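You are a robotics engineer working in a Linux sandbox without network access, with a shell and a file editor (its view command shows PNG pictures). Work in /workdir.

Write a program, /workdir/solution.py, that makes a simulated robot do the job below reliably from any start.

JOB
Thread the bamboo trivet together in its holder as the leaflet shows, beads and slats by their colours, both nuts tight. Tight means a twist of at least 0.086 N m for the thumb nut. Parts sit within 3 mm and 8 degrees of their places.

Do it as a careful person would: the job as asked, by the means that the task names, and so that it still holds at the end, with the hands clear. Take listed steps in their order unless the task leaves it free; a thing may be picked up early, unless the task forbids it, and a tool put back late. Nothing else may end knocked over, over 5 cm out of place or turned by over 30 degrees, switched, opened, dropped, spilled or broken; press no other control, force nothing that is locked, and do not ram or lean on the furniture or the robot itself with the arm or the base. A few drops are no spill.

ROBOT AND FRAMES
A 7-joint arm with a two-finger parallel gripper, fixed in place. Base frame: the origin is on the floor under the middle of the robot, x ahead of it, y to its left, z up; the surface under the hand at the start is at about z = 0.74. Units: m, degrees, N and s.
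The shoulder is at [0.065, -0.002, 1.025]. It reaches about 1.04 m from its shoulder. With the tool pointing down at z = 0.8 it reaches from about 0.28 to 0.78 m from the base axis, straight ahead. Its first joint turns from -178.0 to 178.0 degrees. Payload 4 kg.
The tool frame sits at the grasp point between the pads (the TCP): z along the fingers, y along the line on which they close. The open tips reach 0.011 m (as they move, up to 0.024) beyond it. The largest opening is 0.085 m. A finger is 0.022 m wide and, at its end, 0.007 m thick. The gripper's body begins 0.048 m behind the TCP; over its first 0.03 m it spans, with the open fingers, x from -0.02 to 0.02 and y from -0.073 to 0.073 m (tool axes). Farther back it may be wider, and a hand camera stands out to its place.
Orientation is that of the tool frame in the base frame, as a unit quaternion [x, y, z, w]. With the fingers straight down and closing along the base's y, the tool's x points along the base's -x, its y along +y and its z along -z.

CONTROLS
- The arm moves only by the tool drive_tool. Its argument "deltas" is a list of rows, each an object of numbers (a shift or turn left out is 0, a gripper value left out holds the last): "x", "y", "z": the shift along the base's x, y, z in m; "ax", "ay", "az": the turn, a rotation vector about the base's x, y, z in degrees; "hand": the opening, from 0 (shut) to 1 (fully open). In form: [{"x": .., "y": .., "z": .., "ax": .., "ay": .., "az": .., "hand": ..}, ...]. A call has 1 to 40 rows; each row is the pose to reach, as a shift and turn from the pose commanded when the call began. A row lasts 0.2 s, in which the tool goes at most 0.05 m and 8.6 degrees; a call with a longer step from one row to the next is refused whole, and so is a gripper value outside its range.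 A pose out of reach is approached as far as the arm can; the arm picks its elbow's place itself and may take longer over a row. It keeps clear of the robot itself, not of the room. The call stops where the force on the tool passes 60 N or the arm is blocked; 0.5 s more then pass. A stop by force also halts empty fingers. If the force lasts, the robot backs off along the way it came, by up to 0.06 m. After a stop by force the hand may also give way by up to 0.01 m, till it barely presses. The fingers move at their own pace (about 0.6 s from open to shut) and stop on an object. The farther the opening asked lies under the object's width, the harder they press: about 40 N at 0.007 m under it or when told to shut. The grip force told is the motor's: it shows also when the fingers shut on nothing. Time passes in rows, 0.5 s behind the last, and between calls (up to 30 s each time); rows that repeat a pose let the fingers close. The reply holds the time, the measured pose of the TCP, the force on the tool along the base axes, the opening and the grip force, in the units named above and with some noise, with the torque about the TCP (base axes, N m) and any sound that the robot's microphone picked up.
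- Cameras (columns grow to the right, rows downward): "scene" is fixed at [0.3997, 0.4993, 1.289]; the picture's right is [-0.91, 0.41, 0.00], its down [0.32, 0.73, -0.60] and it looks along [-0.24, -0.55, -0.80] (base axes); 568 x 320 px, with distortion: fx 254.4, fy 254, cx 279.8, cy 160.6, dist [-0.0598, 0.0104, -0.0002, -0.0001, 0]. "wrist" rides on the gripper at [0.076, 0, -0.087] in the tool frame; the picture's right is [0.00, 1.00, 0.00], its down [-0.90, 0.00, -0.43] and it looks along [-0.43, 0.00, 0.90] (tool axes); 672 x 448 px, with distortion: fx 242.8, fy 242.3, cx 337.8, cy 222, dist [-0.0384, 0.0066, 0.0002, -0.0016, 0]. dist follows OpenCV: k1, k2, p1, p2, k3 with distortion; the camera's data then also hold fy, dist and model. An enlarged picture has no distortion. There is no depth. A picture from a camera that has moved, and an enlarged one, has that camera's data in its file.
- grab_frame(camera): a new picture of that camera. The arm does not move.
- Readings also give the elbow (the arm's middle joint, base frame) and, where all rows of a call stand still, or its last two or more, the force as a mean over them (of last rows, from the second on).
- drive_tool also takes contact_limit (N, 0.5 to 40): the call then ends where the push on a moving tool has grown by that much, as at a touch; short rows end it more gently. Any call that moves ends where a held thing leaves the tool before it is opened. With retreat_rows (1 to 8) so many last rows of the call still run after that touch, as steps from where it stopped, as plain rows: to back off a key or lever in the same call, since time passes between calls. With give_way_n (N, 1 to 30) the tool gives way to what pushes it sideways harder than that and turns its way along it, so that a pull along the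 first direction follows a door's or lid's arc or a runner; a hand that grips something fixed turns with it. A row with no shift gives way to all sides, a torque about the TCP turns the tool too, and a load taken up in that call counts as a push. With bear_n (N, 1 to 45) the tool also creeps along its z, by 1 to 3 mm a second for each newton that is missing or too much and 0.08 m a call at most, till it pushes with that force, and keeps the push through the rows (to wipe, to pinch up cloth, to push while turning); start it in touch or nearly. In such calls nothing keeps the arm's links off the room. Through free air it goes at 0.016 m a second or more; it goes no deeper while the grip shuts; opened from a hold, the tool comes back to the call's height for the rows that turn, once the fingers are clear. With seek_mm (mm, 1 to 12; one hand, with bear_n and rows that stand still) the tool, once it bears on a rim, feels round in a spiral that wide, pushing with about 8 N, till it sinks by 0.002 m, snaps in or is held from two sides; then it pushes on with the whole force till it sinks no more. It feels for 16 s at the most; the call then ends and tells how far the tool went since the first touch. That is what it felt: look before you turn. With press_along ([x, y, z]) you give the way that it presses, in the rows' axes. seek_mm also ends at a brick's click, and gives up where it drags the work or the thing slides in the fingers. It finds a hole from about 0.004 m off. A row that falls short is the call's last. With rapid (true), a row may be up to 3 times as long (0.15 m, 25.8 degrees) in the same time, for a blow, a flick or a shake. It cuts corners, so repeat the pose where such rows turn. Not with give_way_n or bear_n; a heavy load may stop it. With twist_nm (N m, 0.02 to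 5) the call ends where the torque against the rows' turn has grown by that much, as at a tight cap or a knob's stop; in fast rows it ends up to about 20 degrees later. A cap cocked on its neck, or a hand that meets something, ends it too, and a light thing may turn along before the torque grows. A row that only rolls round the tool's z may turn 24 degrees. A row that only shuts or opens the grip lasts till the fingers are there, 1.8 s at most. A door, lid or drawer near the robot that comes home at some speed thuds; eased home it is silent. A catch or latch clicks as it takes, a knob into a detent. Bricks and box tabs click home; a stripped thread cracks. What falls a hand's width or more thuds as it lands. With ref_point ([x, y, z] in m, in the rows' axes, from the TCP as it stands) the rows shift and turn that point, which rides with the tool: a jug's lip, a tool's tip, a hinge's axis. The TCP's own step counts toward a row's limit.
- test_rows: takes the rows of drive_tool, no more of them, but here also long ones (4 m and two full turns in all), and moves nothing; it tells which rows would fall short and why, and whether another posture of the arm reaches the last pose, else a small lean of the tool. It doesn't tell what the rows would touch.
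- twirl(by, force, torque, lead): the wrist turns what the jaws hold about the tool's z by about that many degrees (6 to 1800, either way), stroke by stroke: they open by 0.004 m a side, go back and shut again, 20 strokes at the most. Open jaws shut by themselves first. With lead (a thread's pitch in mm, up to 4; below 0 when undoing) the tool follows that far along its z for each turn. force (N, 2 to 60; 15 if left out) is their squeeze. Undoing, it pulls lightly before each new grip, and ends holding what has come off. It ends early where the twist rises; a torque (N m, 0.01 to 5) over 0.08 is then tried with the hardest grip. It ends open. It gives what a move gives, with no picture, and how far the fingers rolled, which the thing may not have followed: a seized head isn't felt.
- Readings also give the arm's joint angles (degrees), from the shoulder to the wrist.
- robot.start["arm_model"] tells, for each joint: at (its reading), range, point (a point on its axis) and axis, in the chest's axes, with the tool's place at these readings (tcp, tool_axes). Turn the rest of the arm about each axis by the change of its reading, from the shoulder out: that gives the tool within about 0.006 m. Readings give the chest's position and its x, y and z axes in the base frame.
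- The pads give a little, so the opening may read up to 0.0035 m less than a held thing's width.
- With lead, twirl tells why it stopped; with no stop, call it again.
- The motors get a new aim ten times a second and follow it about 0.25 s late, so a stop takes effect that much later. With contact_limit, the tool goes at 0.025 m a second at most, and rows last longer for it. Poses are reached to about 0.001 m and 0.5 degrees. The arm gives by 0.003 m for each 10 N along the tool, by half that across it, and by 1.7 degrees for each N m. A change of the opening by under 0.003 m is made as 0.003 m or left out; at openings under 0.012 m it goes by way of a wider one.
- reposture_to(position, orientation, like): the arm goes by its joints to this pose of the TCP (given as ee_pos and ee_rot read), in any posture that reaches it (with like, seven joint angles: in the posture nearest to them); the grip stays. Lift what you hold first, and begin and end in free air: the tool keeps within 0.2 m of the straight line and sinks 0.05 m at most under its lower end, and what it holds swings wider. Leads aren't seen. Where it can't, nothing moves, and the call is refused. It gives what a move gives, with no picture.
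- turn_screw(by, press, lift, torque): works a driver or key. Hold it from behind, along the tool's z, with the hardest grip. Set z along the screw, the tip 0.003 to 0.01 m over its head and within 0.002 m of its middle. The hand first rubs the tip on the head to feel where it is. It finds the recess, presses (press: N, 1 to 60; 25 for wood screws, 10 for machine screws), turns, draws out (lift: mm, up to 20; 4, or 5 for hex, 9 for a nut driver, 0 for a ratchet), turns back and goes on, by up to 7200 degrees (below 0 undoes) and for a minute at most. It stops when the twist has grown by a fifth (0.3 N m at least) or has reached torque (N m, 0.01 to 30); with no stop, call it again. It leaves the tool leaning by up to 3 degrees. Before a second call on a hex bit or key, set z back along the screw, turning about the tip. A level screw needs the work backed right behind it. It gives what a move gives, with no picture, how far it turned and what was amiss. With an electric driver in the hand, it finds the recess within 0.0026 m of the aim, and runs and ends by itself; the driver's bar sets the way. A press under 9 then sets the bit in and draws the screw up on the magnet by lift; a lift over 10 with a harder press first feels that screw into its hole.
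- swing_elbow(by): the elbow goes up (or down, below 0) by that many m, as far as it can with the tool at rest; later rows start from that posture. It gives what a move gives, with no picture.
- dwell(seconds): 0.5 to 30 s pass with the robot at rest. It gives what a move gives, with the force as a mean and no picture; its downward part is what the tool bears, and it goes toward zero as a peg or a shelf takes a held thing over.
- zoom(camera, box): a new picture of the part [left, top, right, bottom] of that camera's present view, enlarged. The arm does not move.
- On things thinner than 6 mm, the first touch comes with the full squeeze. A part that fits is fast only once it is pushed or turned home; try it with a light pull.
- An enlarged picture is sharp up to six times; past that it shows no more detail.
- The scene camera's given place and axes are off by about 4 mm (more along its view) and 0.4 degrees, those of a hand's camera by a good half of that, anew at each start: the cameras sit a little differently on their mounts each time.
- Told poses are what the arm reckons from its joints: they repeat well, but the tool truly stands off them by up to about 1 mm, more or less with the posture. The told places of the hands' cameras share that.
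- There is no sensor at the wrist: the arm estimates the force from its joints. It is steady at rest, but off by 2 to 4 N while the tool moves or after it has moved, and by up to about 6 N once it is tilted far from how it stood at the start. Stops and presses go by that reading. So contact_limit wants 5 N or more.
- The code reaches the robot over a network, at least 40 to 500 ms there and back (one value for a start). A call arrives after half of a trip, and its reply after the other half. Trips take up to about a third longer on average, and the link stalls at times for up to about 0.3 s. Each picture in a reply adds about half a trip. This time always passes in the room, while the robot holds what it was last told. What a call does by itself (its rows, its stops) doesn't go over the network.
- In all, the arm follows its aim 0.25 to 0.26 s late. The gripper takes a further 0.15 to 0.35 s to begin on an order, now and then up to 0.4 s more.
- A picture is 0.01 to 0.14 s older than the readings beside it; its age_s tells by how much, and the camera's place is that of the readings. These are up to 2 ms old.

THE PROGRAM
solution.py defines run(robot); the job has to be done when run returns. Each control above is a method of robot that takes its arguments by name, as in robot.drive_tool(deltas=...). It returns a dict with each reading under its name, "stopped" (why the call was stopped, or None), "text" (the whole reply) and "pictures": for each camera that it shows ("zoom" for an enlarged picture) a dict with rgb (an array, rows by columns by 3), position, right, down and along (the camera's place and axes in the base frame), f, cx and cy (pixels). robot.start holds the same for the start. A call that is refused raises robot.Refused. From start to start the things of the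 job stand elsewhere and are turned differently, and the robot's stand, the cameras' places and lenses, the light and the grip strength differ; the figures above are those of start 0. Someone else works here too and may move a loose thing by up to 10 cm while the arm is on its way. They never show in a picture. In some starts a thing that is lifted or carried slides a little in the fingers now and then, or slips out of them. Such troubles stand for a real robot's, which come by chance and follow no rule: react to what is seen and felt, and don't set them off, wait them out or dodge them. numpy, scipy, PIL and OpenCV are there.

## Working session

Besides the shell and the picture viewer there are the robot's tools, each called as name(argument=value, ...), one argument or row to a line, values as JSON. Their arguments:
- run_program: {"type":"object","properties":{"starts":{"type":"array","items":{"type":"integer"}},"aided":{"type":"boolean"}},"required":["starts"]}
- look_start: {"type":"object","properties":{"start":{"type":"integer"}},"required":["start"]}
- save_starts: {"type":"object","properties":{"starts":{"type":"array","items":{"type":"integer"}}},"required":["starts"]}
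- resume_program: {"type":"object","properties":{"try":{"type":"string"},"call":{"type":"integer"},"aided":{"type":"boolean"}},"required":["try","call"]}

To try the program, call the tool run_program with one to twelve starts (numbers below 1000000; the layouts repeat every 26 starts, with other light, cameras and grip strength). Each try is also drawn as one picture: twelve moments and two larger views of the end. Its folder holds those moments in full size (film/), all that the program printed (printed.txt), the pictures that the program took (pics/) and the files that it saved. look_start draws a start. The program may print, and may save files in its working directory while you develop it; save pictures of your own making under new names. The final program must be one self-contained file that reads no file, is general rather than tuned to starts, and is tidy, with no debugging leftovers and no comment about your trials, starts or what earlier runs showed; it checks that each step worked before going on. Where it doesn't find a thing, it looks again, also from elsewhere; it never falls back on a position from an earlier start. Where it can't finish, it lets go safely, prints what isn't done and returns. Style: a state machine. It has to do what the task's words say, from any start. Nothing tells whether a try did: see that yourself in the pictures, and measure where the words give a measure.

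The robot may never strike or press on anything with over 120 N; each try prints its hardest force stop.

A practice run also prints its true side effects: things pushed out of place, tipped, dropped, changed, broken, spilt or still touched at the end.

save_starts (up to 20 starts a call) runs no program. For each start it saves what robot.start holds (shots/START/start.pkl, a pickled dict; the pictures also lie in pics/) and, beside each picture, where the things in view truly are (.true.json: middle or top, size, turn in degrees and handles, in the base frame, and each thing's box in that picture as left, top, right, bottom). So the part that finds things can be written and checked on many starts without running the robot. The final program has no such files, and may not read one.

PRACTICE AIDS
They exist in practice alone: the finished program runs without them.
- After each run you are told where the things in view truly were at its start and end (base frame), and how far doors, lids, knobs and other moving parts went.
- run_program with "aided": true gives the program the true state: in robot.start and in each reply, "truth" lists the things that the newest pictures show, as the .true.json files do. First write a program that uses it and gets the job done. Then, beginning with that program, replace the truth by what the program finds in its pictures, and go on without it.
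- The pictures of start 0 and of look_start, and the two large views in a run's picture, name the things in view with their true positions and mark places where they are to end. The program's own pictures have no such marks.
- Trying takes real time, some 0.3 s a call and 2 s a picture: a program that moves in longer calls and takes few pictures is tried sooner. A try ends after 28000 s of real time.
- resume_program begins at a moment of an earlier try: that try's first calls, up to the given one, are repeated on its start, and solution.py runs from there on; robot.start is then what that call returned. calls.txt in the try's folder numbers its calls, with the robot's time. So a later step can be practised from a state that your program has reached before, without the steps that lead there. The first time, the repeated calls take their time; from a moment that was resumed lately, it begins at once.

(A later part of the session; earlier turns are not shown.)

run_program(
  starts=[13000,13003,13004,13006,13008,13009,13011,13013,13014,13017,13018,13020],
)

```text
start 13000: the program ran to its end; ended at 1397 s after 564 calls; force stops 0; side effects: none; picture: runs/052_start13000/film.png
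truly, at the start (base frame, m): cream bead middle [0.741, 0.215, 0.747], turned 143.0 degrees; cream bead middle [0.743, 0.009, 0.747], turned -37.0 degrees; dark slat middle [0.541, -0.372, 0.75], turned -104.0 degrees; black bead middle [0.571, 0.273, 0.746], turned -6.0 degrees; black bead middle [0.586, 0.046, 0.747], turned -147.0 degrees; pale slat middle [0.45, -0.285, 0.75], turned -109.0 degrees; cream bead middle [0.51, 0.326, 0.747], turned 146.0 degrees; cream bead middle [0.631, 0.134, 0.746], turned 3.0 degrees; dark slat middle [0.68, -0.484, 0.75], turned -101.0 degrees; black bead middle [0.545, 0.23, 0.755], turned 0.0 degrees; pale slat middle [0.761, -0.357, 0.75], turned 165.0 degrees; thumb nut middle [0.503, 0.215, 0.754], turned -119.0 degrees; thumb nut middle [0.473, 0.141, 0.748], turned 162.0 degrees; bead board middle [0.59, 0.205, 0.747], turned -90.0 degrees
truly, at the end (base frame, m): dark slat middle [0.54, -0.175, 0.79], turned -90.0 degrees; black bead middle [0.54, -0.121, 0.875], turned -27.0 degrees; black bead middle [0.54, -0.23, 0.807], turned -157.0 degrees; pale slat middle [0.54, -0.175, 0.824], turned 90.0 degrees; cream bead middle [0.54, -0.23, 0.841], turned 112.0 degrees; cream bead middle [0.54, -0.121, 0.841], turned -113.0 degrees; dark slat middle [0.54, -0.175, 0.858], turned -90.0 degrees; black bead middle [0.54, -0.23, 0.875], turned -23.0 degrees; black bead middle [0.54, -0.12, 0.807], turned 71.0 degrees; pale slat middle [0.54, -0.176, 0.892], turned 90.0 degrees; thumb nut middle [0.54, -0.23, 0.908], turned 139.0 degrees; thumb nut middle [0.54, -0.12, 0.908], turned -87.0 degrees; trivet frame middle [0.54, -0.175, 0.827], turned -90.0 degrees
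take: stopped in row 4: the held thing left the tool; the commanded pose is now the measured one
thread: the dark slat met the rod's tip
The trivet is threaded and both nuts are tight.

start 13003: the program ran to its end; ended at 1114 s after 431 calls; force stops 0; side effects: none; picture: runs/052_start13003/film.png
truly, at the start (base frame, m): cream bead middle [0.72, 0.035, 0.746], turned 83.0 degrees; dark slat middle [0.597, -0.53, 0.75], turned -126.0 degrees; black bead middle [0.696, 0.116, 0.747], turned -21.0 degrees; black bead middle [0.577, -0.035, 0.755], turned 173.0 degrees; pale slat middle [0.379, -0.438, 0.75], turned 143.0 degrees; cream bead middle [0.641, 0.187, 0.747], turned 139.0 degrees; dark slat middle [0.643, -0.297, 0.75], turned 78.0 degrees; black bead middle [0.574, 0.105, 0.747], turned -143.0 degrees; black bead middle [0.547, -0.037, 0.755], turned -179.0 degrees; pale slat middle [0.752, -0.431, 0.75], turned -104.0 degrees; thumb nut middle [0.357, 0.056, 0.746], turned 45.0 degrees; thumb nut middle [0.341, -0.027, 0.746], turned 154.0 degrees
truly, at the end (base frame, m): cream bead middle [0.54, -0.22, 0.841], turned -112.0 degrees; dark slat middle [0.54, -0.275, 0.858], turned -90.0 degrees; black bead middle [0.54, -0.329, 0.807], turned -25.0 degrees; black bead middle [0.54, -0.329, 0.875], turned 138.0 degrees; pale slat middle [0.54, -0.274, 0.824], turned 90.0 degrees; cream bead middle [0.54, -0.22, 0.773], turned 112.0 degrees; cream bead middle [0.54, -0.329, 0.841], turned -33.0 degrees; dark slat middle [0.541, -0.275, 0.79], turned 90.0 degrees; black bead middle [0.54, -0.22, 0.807], turned -157.0 degrees; black bead middle [0.54, -0.22, 0.875], turned 173.0 degrees; pale slat middle [0.54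, -0.275, 0.892], turned 90.0 degrees; thumb nut middle [0.54, -0.33, 0.908], turned -2.0 degrees; thumb nut middle [0.54, -0.22, 0.908], turned 120.0 degrees; trivet frame middle [0.54, -0.275, 0.827], turned -90.0 degrees
The trivet is threaded and both nuts are tight.

start 13004: the program ran to its end; ended at 1629 s after 662 calls; force stops 0; side effects: none; picture: runs/052_start13004/film.png
truly, at the start (base frame, m): cream bead middle [0.68, 0.18, 0.755], turned 0.0 degrees; cream bead middle [0.648, -0.039, 0.747], turned 22.0 degrees; dark slat middle [0.567, -0.461, 0.75], turned -103.0 degrees; black bead middle [0.59, 0.18, 0.755], turned 0.0 degrees; black bead middle [0.443, -0.008, 0.747], turned 84.0 degrees; pale slat middle [0.372, -0.325, 0.75], turned -84.0 degrees; cream bead middle [0.635, 0.18, 0.755], turned 0.0 degrees; cream bead middle [0.507, -0.068, 0.747], turned 18.0 degrees; dark slat middle [0.635, -0.387, 0.75], turned -77.0 degrees; black bead middle [0.545, 0.18, 0.755], turned 0.0 degrees; pale slat middle [0.776, -0.432, 0.75], turned -2.0 degrees; thumb nut middle [0.581, 0.243, 0.746], turned 148.0 degrees; thumb nut middle [0.421, 0.134, 0.746], turned 172.0 degrees; bead board middle [0.59, 0.155, 0.747], turned -90.0 degrees; short divider middle [0.509, 0.615, 0.764], turned -90.0 degrees
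truly, at the end (base frame, m): cream bead middle [0.541, -0.28, 0.773], turned -29.0 degrees; cream bead middle [0.541, -0.28, 0.841], turned 23.0 degrees; dark slat middle [0.54, -0.225, 0.79], turned -89.0 degrees; black bead middle [0.54, -0.28, 0.875], turned -22.0 degrees; black bead middle [0.541, -0.28, 0.807], turned 135.0 degrees; pale slat middle [0.54, -0.225, 0.824], turned -90.0 degrees; cream bead middle [0.54, -0.17, 0.841], turned 66.0 degrees; dark slat middle [0.54, -0.225, 0.858], turned -90.0 degrees; black bead middle [0.54, -0.17, 0.807], turned -22.0 degrees; black bead middle [0.54, -0.171, 0.875], turned -119.0 degrees; pale slat middle [0.54, -0.226, 0.892], turned -90.0 degrees; thumb nut middle [0.54, -0.17, 0.908], turned 172.0 degrees; thumb nut middle [0.54, -0.28, 0.908], turned 170.0 degrees; trivet frame middle [0.54, -0.225, 0.827], turned -90.0 degrees
align: stopped in row 5: the held thing left the tool; the commanded pose is now the measured one
check: the black bead is not on the rods
park: stopped in row 11: the held thing left the tool; the commanded pose is now the measured one
park: stopped in row 3: the held thing left the tool; the commanded pose is now the measured one
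align: stopped in row 7: the held thing left the tool; the commanded pose is now the measured one
check: the thumb nut is not on the rods
The trivet is threaded and both nuts are tight.

start 13006: the program ran to its end; ended at 1096 s after 440 calls; force stops 0; side effects: none; picture: runs/052_start13006/film.png
truly, at the start (base frame, m): dark slat middle [0.707, -0.544, 0.75], turned -97.0 degrees; black bead middle [0.601, 0.199, 0.755], turned 107.0 degrees; black bead middle [0.665, -0.043, 0.747], turned -97.0 degrees; pale slat middle [0.589, -0.488, 0.75], turned 82.0 degrees; cream bead middle [0.695, 0.188, 0.755], turned -53.0 degrees; dark slat middle [0.712, -0.309, 0.75], turned 175.0 degrees; black bead middle [0.567, 0.149, 0.755], turned -5.0 degrees; black bead middle [0.596, -0.099, 0.747], turned -25.0 degrees; pale slat middle [0.874, -0.463, 0.75], turned -20.0 degrees; thumb nut middle [0.425, -0.003, 0.746], turned 9.0 degrees; thumb nut middle [0.653, -0.12, 0.746], turned -11.0 degrees; short divider middle [0.559, 0.565, 0.764], turned -90.0 degrees; short divider middle [0.595, 0.565, 0.764], turned -90.0 degrees; slotted block middle [0.595, 0.565, 0.748], turned -90.0 degrees; bead board middle [0.621, 0.144, 0.747], turned -92.0 degrees; long divider middle [0.631, 0.565, 0.764], turned -90.0 degrees
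truly, at the end (base frame, m): cream bead middle [0.59, -0.22, 0.841], turned 85.0 degrees; dark slat middle [0.59, -0.275, 0.79], turned -90.0 degrees; black bead middle [0.59, -0.33, 0.875], turned 86.0 degrees; black bead middle [0.59, -0.33, 0.807], turned -94.0 degrees; pale slat middle [0.59, -0.276, 0.892], turned 90.0 degrees; cream bead middle [0.59, -0.33, 0.841], turned -68.0 degrees; cream bead middle [0.59, -0.33, 0.773], turned 131.0 degrees; dark slat middle [0.59, -0.275, 0.858], turned 90.0 degrees; black bead middle [0.59, -0.22, 0.875], turned -23.0 degrees; black bead middle [0.59, -0.22, 0.807], turned -15.0 degrees; pale slat middle [0.59, -0.275, 0.824], turned -90.0 degrees; thumb nut middle [0.59, -0.33, 0.908], turned -26.0 degrees; thumb nut middle [0.59, -0.22, 0.908], turned -35.0 degrees; trivet frame middle [0.59, -0.275, 0.827], turned -90.0 degrees
The trivet is threaded and both nuts are tight.

start 13008: the program ran to its end; ended at 1190 s after 443 calls; force stops 0; side effects: none; picture: runs/052_start13008/film.png
truly, at the start (base frame, m): cream bead middle [0.648, 0.299, 0.747], turned 104.0 degrees; dark slat middle [0.436, -0.34, 0.75], turned -72.0 degrees; black bead middle [0.696, 0.237, 0.747], turned -8.0 degrees; black bead middle [0.574, 0.019, 0.747], turned 56.0 degrees; pale slat middle [0.508, -0.532, 0.75], turned 49.0 degrees; cream bead middle [0.603, 0.275, 0.747], turned -58.0 degrees; dark slat middle [0.643, -0.278, 0.75], turned -106.0 degrees; black bead middle [0.648, 0.235, 0.747], turned 53.0 degrees; pale slat middle [0.784, -0.431, 0.75], turned 35.0 degrees; thumb nut middle [0.45, 0.07, 0.746], turned 113.0 degrees; thumb nut middle [0.504, 0.084, 0.747], turned -177.0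 degrees; short divider middle [0.509, 0.615, 0.764], turned -90.0 degrees; short divider middle [0.545, 0.615, 0.764], turned -90.0 degrees; slotted block middle [0.545, 0.615, 0.748], turned -90.0 degrees
truly, at the end (base frame, m): cream bead middle [0.54, -0.279, 0.773], turned 72.0 degrees; cream bead middle [0.54, -0.17, 0.841], turned 174.0 degrees; dark slat middle [0.54, -0.225, 0.858], turned -90.0 degrees; black bead middle [0.54, -0.28, 0.875], turned -25.0 degrees; black bead middle [0.54, -0.279, 0.807], turned 57.0 degrees; pale slat middle [0.54, -0.224, 0.824], turned 91.0 degrees; cream bead middle [0.54, -0.279, 0.841], turned -49.0 degrees; dark slat middle [0.54, -0.224, 0.79], turned -90.0 degrees; black bead middle [0.539, -0.17, 0.807], turned 23.0 degrees; black bead middle [0.54, -0.17, 0.875], turned -20.0 degrees; pale slat middle [0.54, -0.225, 0.892], turned -90.0 degrees; thumb nut middle [0.54, -0.28, 0.908], turned 68.0 degrees; thumb nut middle [0.54, -0.17, 0.908], turned 72.0 degrees; trivet frame middle [0.54, -0.225, 0.827], turned -90.0 degrees
thread: the pale slat met the rod's tip
The trivet is threaded and both nuts are tight.

start 13009: the program ran to its end; ended at 1049 s after 386 calls; force stops 0; side effects: none; picture: runs/052_start13009/film.png
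truly, at the start (base frame, m): cream bead middle [0.715, 0.125, 0.747], turned -68.0 degrees; cream bead middle [0.613, 0.011, 0.747], turned 37.0 degrees; dark slat middle [0.549, -0.409, 0.75], turned -82.0 degrees; black bead middle [0.59, 0.23, 0.755], turned 0.0 degrees; black bead middle [0.647, 0.09, 0.747], turned 55.0 degrees; pale slat middle [0.453, -0.397, 0.75], turned -89.0 degrees; cream bead middle [0.635, 0.23, 0.755], turned 0.0 degrees; cream bead middle [0.562, 0.11, 0.747], turned 155.0 degrees; dark slat middle [0.605, -0.387, 0.75], turned 85.0 degrees; black bead middle [0.48, 0.276, 0.747], turned 144.0 degrees; black bead middle [0.424, 0.008, 0.747], turned -152.0 degrees; pale slat middle [0.629, -0.184, 0.75], turned 116.0 degrees; thumb nut middle [0.5, 0.23, 0.754], turned 0.0 degrees; thumb nut middle [0.374, 0.117, 0.746], turned 18.0 degrees; trivet frame middle [0.54, -0.175, 0.827], turned -90.0 degrees; bead board middle [0.59, 0.205, 0.747], turned -90.0 degrees
truly, at the end (base frame, m): cream bead middle [0.539, -0.119, 0.773], turned -69.0 degrees; cream bead middle [0.54, -0.229, 0.841], turned 34.0 degrees; dark slat middle [0.54, -0.174, 0.79], turned -89.0 degrees; black bead middle [0.54, -0.12, 0.875], turned -24.0 degrees; black bead middle [0.54, -0.229, 0.807], turned 48.0 degrees; pale slat middle [0.54, -0.174, 0.824], turned -90.0 degrees; cream bead middle [0.54, -0.229, 0.773], turned -23.0 degrees; cream bead middle [0.54, -0.12, 0.841], turned 145.0 degrees; dark slat middle [0.54, -0.174, 0.858], turned 90.0 degrees; black bead middle [0.539, -0.12, 0.807], turned 68.0 degrees; black bead middle [0.54, -0.229, 0.875], turned -93.0 degrees; pale slat middle [0.54, -0.175, 0.892], turned 90.0 degrees;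 thumb nut middle [0.54, -0.12, 0.908], turned -42.0 degrees; thumb nut middle [0.54, -0.23, 0.908], turned -17.0 degrees; trivet frame middle [0.54, -0.175, 0.827], turned -90.0 degrees
The trivet is threaded and both nuts are tight.

start 13011: the program ran to its end; ended at 1216 s after 476 calls; force stops 0; side effects: none; picture: runs/052_start13011/film.png
truly, at the start (base frame, m): cream bead middle [0.711, 0.219, 0.747], turned 159.0 degrees; cream bead middle [0.685, -0.049, 0.747], turned 126.0 degrees; dark slat middle [0.595, -0.51, 0.75], turned -90.0 degrees; black bead middle [0.641, 0.189, 0.746], turned -178.0 degrees; black bead middle [0.765, -0.099, 0.747], turned 104.0 degrees; pale slat middle [0.408, -0.414, 0.75], turned -24.0 degrees; cream bead middle [0.68, 0.17, 0.755], turned 116.0 degrees; cream bead middle [0.704, 0.083, 0.755], turned -168.0 degrees; dark slat middle [0.642, -0.545, 0.75], turned 83.0 degrees; black bead middle [0.582, 0.115, 0.755], turned -39.0 degrees; black bead middle [0.578, 0.077, 0.755], turned -45.0 degrees; pale slat middle [0.785, -0.507, 0.75], turned -61.0 degrees; thumb nut middle [0.562, 0.031, 0.746], turned -178.0 degrees; thumb nut middle [0.406, -0.077, 0.746], turned -172.0 degrees; trivet frame middle [0.59, -0.275, 0.827], turned -90.0 degrees; bead board middle [0.644, 0.119, 0.747], turned -91.0 degrees
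truly, at the end (base frame, m): cream bead middle [0.59, -0.22, 0.841], turned 143.0 degrees; cream bead middle [0.59, -0.33, 0.841], turned 123.0 degrees; dark slat middle [0.591, -0.275, 0.858], turned -90.0 degrees; black bead middle [0.59, -0.22, 0.875], turned 80.0 degrees; black bead middle [0.591, -0.329, 0.807], turned 112.0 degrees; pale slat middle [0.59, -0.274, 0.824], turned -90.0 degrees; dark slat middle [0.59, -0.274, 0.79], turned 90.0 degrees; black bead middle [0.59, -0.22, 0.807], turned -53.0 degrees; black bead middle [0.591, -0.33, 0.875], turned -52.0 degrees; pale slat middle [0.59, -0.275, 0.892], turned -90.0 degrees; thumb nut middle [0.59, -0.22, 0.908], turned 141.0 degrees; thumb nut middle [0.59, -0.33, 0.908], turned 161.0 degrees; trivet frame middle [0.59, -0.275, 0.827], turned -90.0 degrees
thread: the pale slat met the rod's tip
The trivet is threaded and both nuts are tight.

start 13013: the program ran to its end; ended at 1232 s after 423 calls; force stops 0; side effects: none; picture: runs/052_start13013/film.png
truly, at the start (base frame, m): cream bead middle [0.696, 0.179, 0.755], turned 95.0 degrees; cream bead middle [0.676, 0.127, 0.755], turned 41.0 degrees; dark slat middle [0.557, -0.383, 0.75], turned -73.0 degrees; black bead middle [0.639, 0.213, 0.755], turned 163.0 degrees; black bead middle [0.593, 0.173, 0.755], turned -24.0 degrees; pale slat middle [0.47, -0.345, 0.75], turned -91.0 degrees; cream bead middle [0.694, 0.396, 0.747], turned 126.0 degrees; cream bead middle [0.633, 0.128, 0.755], turned -27.0 degrees; dark slat middle [0.622, -0.34, 0.75], turned 89.0 degrees; black bead middle [0.537, 0.263, 0.755], turned -168.0 degrees; black bead middle [0.536, 0.179, 0.755], turned -115.0 degrees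; pale slat middle [0.751, -0.276, 0.75], turned 54.0 degrees; thumb nut middle [0.339, 0.216, 0.746], turned -53.0 degrees; thumb nut middle [0.496, 0.303, 0.746], turned 51.0 degrees; bead board middle [0.604, 0.171, 0.747], turned -117.0 degrees; trivet frame middle [0.54, -0.125, 0.827], turned -90.0 degrees
truly, at the end (base frame, m): cream bead middle [0.54, -0.179, 0.841], turned 77.0 degrees; cream bead middle [0.54, -0.07, 0.773], turned 25.0 degrees; dark slat middle [0.541, -0.125, 0.858], turned -90.0 degrees; black bead middle [0.541, -0.07, 0.875], turned 145.0 degrees; black bead middle [0.54, -0.18, 0.807], turned -52.0 degrees; pale slat middle [0.54, -0.125, 0.824], turned -91.0 degrees; cream bead middle [0.54, -0.07, 0.841], turned 94.0 degrees; cream bead middle [0.54, -0.179, 0.773], turned -38.0 degrees; dark slat middle [0.54, -0.125, 0.79], turned 90.0 degrees; black bead middle [0.54, -0.07, 0.807], turned 160.0 degrees; black bead middle [0.54, -0.18, 0.875], turned -135.0 degrees; pale slat middle [0.541, -0.125, 0.892], turned -90.0 degrees; thumb nut middle [0.54, -0.07, 0.908], turned -128.0 degrees; thumb nut middle [0.54, -0.18, 0.908], turned -22.0 degrees; trivet frame middle [0.54, -0.125, 0.827], turned -90.0 degrees
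approach: no dark slat shows where one was seen
The trivet is threaded and both nuts are tight.

start 13014: the program ran to its end; ended at 1146 s after 448 calls; force stops 0; side effects: none; picture: runs/052_start13014/film.png
truly, at the start (base frame, m): cream bead middle [0.705, 0.377, 0.747], turned 170.0 degrees; dark slat middle [0.543, -0.372, 0.75], turned -15.0 degrees; black bead middle [0.612, 0.309, 0.755], turned 113.0 degrees; black bead middle [0.64, 0.23, 0.755], turned 0.0 degrees; pale slat middle [0.457, -0.179, 0.75], turned -98.0 degrees; cream bead middle [0.649, 0.376, 0.747], turned 45.0 degrees; cream bead middle [0.69, 0.098, 0.747], turned 144.0 degrees; dark slat middle [0.775, -0.258, 0.75], turned -74.0 degrees; black bead middle [0.443, 0.328, 0.747], turned 99.0 degrees; black bead middle [0.578, 0.247, 0.755], turned 170.0 degrees; pale slat middle [0.669, -0.17, 0.75], turned 64.0 degrees; thumb nut middle [0.361, 0.234, 0.746], turned -143.0 degrees; thumb nut middle [0.381, 0.17, 0.746], turned 89.0 degrees; trivet frame middle [0.59, -0.125, 0.827], turned -90.0 degrees
truly, at the end (base frame, m): cream bead middle [0.59, -0.18, 0.841], turned 141.0 degrees; cream bead middle [0.59, -0.069, 0.841], turned -112.0 degrees; dark slat middle [0.59, -0.124, 0.79], turned -89.0 degrees; black bead middle [0.59, -0.18, 0.875], turned 82.0 degrees; black bead middle [0.59, -0.07, 0.875], turned -22.0 degrees; pale slat middle [0.59, -0.124, 0.824], turned -90.0 degrees; dark slat middle [0.59, -0.124, 0.858], turned 91.0 degrees; black bead middle [0.59, -0.179, 0.807], turned 68.0 degrees; black bead middle [0.589, -0.07, 0.807], turned 149.0 degrees; pale slat middle [0.59, -0.125, 0.892], turned -90.0 degrees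; thumb nut middle [0.59, -0.18, 0.908], turned 173.0 degrees; thumb nut middle [0.59, -0.07, 0.908], turned 56.0 degrees; trivet frame middle [0.59, -0.125, 0.827], turned -90.0 degrees
The trivet is threaded and both nuts are tight.

start 13017: the program ran to its end; ended at 1583 s after 622 calls; force stops 0; side effects: none; picture: runs/052_start13017/film.png
truly, at the start (base frame, m): cream bead middle [0.769, 0.172, 0.746], turned -92.0 degrees; cream bead middle [0.79, -0.005, 0.747], turned -53.0 degrees; dark slat middle [0.546, -0.419, 0.75], turned -90.0 degrees; black bead middle [0.64, 0.18, 0.755], turned 0.0 degrees; black bead middle [0.648, 0.121, 0.755], turned -92.0 degrees; pale slat middle [0.37, -0.409, 0.75], turned -159.0 degrees; cream bead middle [0.659, 0.281, 0.747], turned -102.0 degrees; cream bead middle [0.752, 0.135, 0.755], turned -159.0 degrees; dark slat middle [0.635, -0.442, 0.75], turned -96.0 degrees; black bead middle [0.481, 0.214, 0.747], turned 25.0 degrees; black bead middle [0.615, 0.126, 0.755], turned -143.0 degrees; pale slat middle [0.739, -0.333, 0.75], turned -74.0 degrees; thumb nut middle [0.653, 0.235, 0.746], turned -58.0 degrees; thumb nut middle [0.457, -0.011, 0.746], turned -153.0 degrees; bead board middle [0.64, 0.155, 0.747], turned -90.0 degrees; short divider middle [0.559, 0.615, 0.764], turned -90.0 degrees
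truly, at the end (base frame, m): cream bead middle [0.59, -0.17, 0.841], turned -66.0 degrees; cream bead middle [0.59, -0.28, 0.841], turned -55.0 degrees; dark slat middle [0.59, -0.225, 0.79], turned -90.0 degrees; black bead middle [0.59, -0.28, 0.875], turned -21.0 degrees; black bead middle [0.59, -0.17, 0.875], turned -129.0 degrees; pale slat middle [0.59, -0.225, 0.824], turned 90.0 degrees; cream bead middle [0.59, -0.17, 0.773], turned -112.0 degrees; dark slat middle [0.59, -0.225, 0.858], turned -90.0 degrees; black bead middle [0.59, -0.17, 0.807], turned 36.0 degrees; black bead middle [0.59, -0.28, 0.807], turned 176.0 degrees; pale slat middle [0.59, -0.225, 0.892], turned -90.0 degrees; thumb nut middle [0.59, -0.17, 0.908], turned -125.0 degrees; thumb nut middle [0.59, -0.28, 0.908], turned -163.0 degrees; trivet frame middle [0.59, -0.225, 0.827], turned -90.0 degrees
align: stopped in row 5: the held thing left the tool; the commanded pose is now the measured one
check: the black bead is not on the rods
park: stopped in row 5: the held thing left the tool; the commanded pose is now the measured one
take: stopped in row 4: the held thing left the tool; the commanded pose is now the measured one
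The trivet is threaded and both nuts are tight.

start 13018: the program ran to its end; ended at 1396 s after 575 calls; force stops 0; side effects: none; picture: runs/052_start13018/film.png
truly, at the start (base frame, m): cream bead middle [0.719, 0.207, 0.747], turned -31.0 degrees; dark slat middle [0.671, -0.342, 0.75], turned -108.0 degrees; black bead middle [0.52, 0.184, 0.755], turned 29.0 degrees; black bead middle [0.534, 0.124, 0.755], turned 103.0 degrees; pale slat middle [0.426, -0.415, 0.75], turned -88.0 degrees; cream bead middle [0.593, 0.15, 0.755], turned 0.0 degrees; cream bead middle [0.572, 0.108, 0.755], turned -118.0 degrees; dark slat middle [0.544, -0.428, 0.75], turned 62.0 degrees; black bead middle [0.496, 0.214, 0.755], turned -19.0 degrees; black bead middle [0.474, 0.045, 0.747], turned -60.0 degrees; pale slat middle [0.78, -0.454, 0.75], turned 178.0 degrees; thumb nut middle [0.454, 0.229, 0.754], turned -19.0 degrees; thumb nut middle [0.453, -0.061, 0.746], turned 71.0 degrees; trivet frame middle [0.54, -0.225, 0.827], turned -90.0 degrees
truly, at the end (base frame, m): cream bead middle [0.54, -0.279, 0.773], turned -22.0 degrees; cream bead middle [0.54, -0.17, 0.773], turned -80.0 degrees; dark slat middle [0.54, -0.225, 0.858], turned -90.0 degrees; black bead middle [0.54, -0.279, 0.807], turned 8.0 degrees; black bead middle [0.54, -0.28, 0.875], turned 86.0 degrees; pale slat middle [0.54, -0.224, 0.824], turned -90.0 degrees; cream bead middle [0.54, -0.279, 0.841], turned 37.0 degrees; cream bead middle [0.54, -0.17, 0.841], turned 38.0 degrees; dark slat middle [0.54, -0.224, 0.79], turned 90.0 degrees; black bead middle [0.54, -0.169, 0.807], turned -45.0 degrees; black bead middle [0.54, -0.17, 0.875], turned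 -45.0 degrees; pale slat middle [0.54, -0.225, 0.892], turned 90.0 degrees; thumb nut middle [0.54, -0.17, 0.908], turned -89.0 degrees; thumb nut middle [0.54, -0.28, 0.908], turned 40.0 degrees; trivet frame middle [0.54, -0.225, 0.827], turned -90.0 degrees
align: stopped in row 5: the held thing left the tool; the commanded pose is now the measured one
check: the cream bead is not on the rods
park: stopped in row 8: the held thing left the tool; the commanded pose is now the measured one
check: the cream bead is not on the rods
The trivet is threaded and both nuts are tight.

start 13020: the program ran to its end; ended at 1231 s after 451 calls; force stops 0; side effects: none; picture: runs/052_start13020/film.png
truly, at the start (base frame, m): cream bead middle [0.776, 0.252, 0.747], turned 141.0 degrees; cream bead middle [0.781, 0.073, 0.747], turned -31.0 degrees; dark slat middle [0.595, -0.439, 0.75], turned 116.0 degrees; black bead middle [0.613, 0.27, 0.755], turned 150.0 degrees; pale slat middle [0.373, -0.273, 0.75], turned 70.0 degrees; cream bead middle [0.688, 0.225, 0.755], turned -90.0 degrees; cream bead middle [0.55, 0.027, 0.747], turned -133.0 degrees; dark slat middle [0.714, -0.387, 0.75], turned -64.0 degrees; black bead middle [0.579, 0.242, 0.755], turned -112.0 degrees; black bead middle [0.677, -0.048, 0.747], turned -122.0 degrees; pale slat middle [0.792, -0.218, 0.75], turned 112.0 degrees; thumb nut middle [0.491, 0.28, 0.748], turned 91.0 degrees; thumb nut middle [0.494, 0.012, 0.746], turned 40.0 degrees
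truly, at the end (base frame, m): cream bead middle [0.59, -0.23, 0.773], turned 115.0 degrees; cream bead middle [0.59, -0.12, 0.841], turned -34.0 degrees; dark slat middle [0.59, -0.176, 0.79], turned 90.0 degrees; black bead middle [0.59, -0.12, 0.807], turned 133.0 degrees; black bead middle [0.59, -0.23, 0.875], turned -171.0 degrees; pale slat middle [0.59, -0.175, 0.824], turned 90.0 degrees; cream bead middle [0.59, -0.23, 0.841], turned -111.0 degrees; cream bead middle [0.59, -0.12, 0.773], turned -132.0 degrees; dark slat middle [0.59, -0.175, 0.858], turned -90.0 degrees; black bead middle [0.59, -0.12, 0.875], turned -138.0 degrees; black bead middle [0.59, -0.23, 0.807], turned -114.0 degrees; pale slat middle [0.59, -0.175, 0.892], turned 90.0 degrees; thumb nut middle [0.59, -0.12, 0.908], turned 37.0 degrees; thumb nut middle [0.59, -0.23, 0.908], turned 22.0 degrees; trivet frame middle [0.59, -0.175, 0.827], turned -90.0 degrees
The trivet is threaded and both nuts are tight.
```

```bash
cd /workdir/dev; cmp final_052.py ../solution.py && echo same; cat t43.py; python3 t43.py 052; for d in ../runs/052_*; do echo -n "$(basename $d): "; awk '{if($4=="twirl") printf "%d ", $2-p; p=$2} END{print ""}' $d/calls.txt; done
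```

```text
same
"""the last side view of the whole stack in each try"""
from data import *
T=[]
for d in sorted(glob.glob(f'/workdir/runs/{sys.argv[1]}*')):
    r=Raw(d);best=None
    K=[t for t in pickle.load(open('known.pkl','rb'))[r.n%26] if 'frame' in t['name']][0];p=at_height(K['centre'],.85)
    for n in r.zooms[::-1]:
        j=json.load(open(f'{d}/pics/{n+1:03d}_zoom.json'));c=camera_pose(j)
        if abs(gap(c.p,p)-.16)<.006 and min(abs(c.p[2]-.892-u) for u in (.2,.26,.32))<.004: best=n;break
    v=r.view(best);im=draw(v,[(lambda e:np.zeros((0,2,3)),level(p))],crop=(360,260),scale=0.00062/v.pixel_size(p)*v.pixel_size(p)**2/0.00062**2)
    T.append(label(im,r.n))
sheet(T,4)
052_start13000: 72 71 26 11 71 70 25 11 
052_start13003: 71 71 26 11 71 70 25 11 
052_start13004: 59 70 39 11 71 70 25 11 
052_start13006: 70 70 25 11 71 70 26 11 
052_start13008: 60 71 39 11 59 70 38 11 
052_start13009: 72 70 24 11 59 70 38 11 
052_start13011: 71 70 27 11 71 70 27 11 
052_start13013: 72 70 26 11 72 71 34 11 
052_start13014: 59 71 37 11 70 71 26 11 
052_start13017: 71 71 26 11 72 71 26 11 
052_start13018: 59 70 38 11 59 71 38 11 
052_start13020: 71 70 25 11 71 70 25 11 
```

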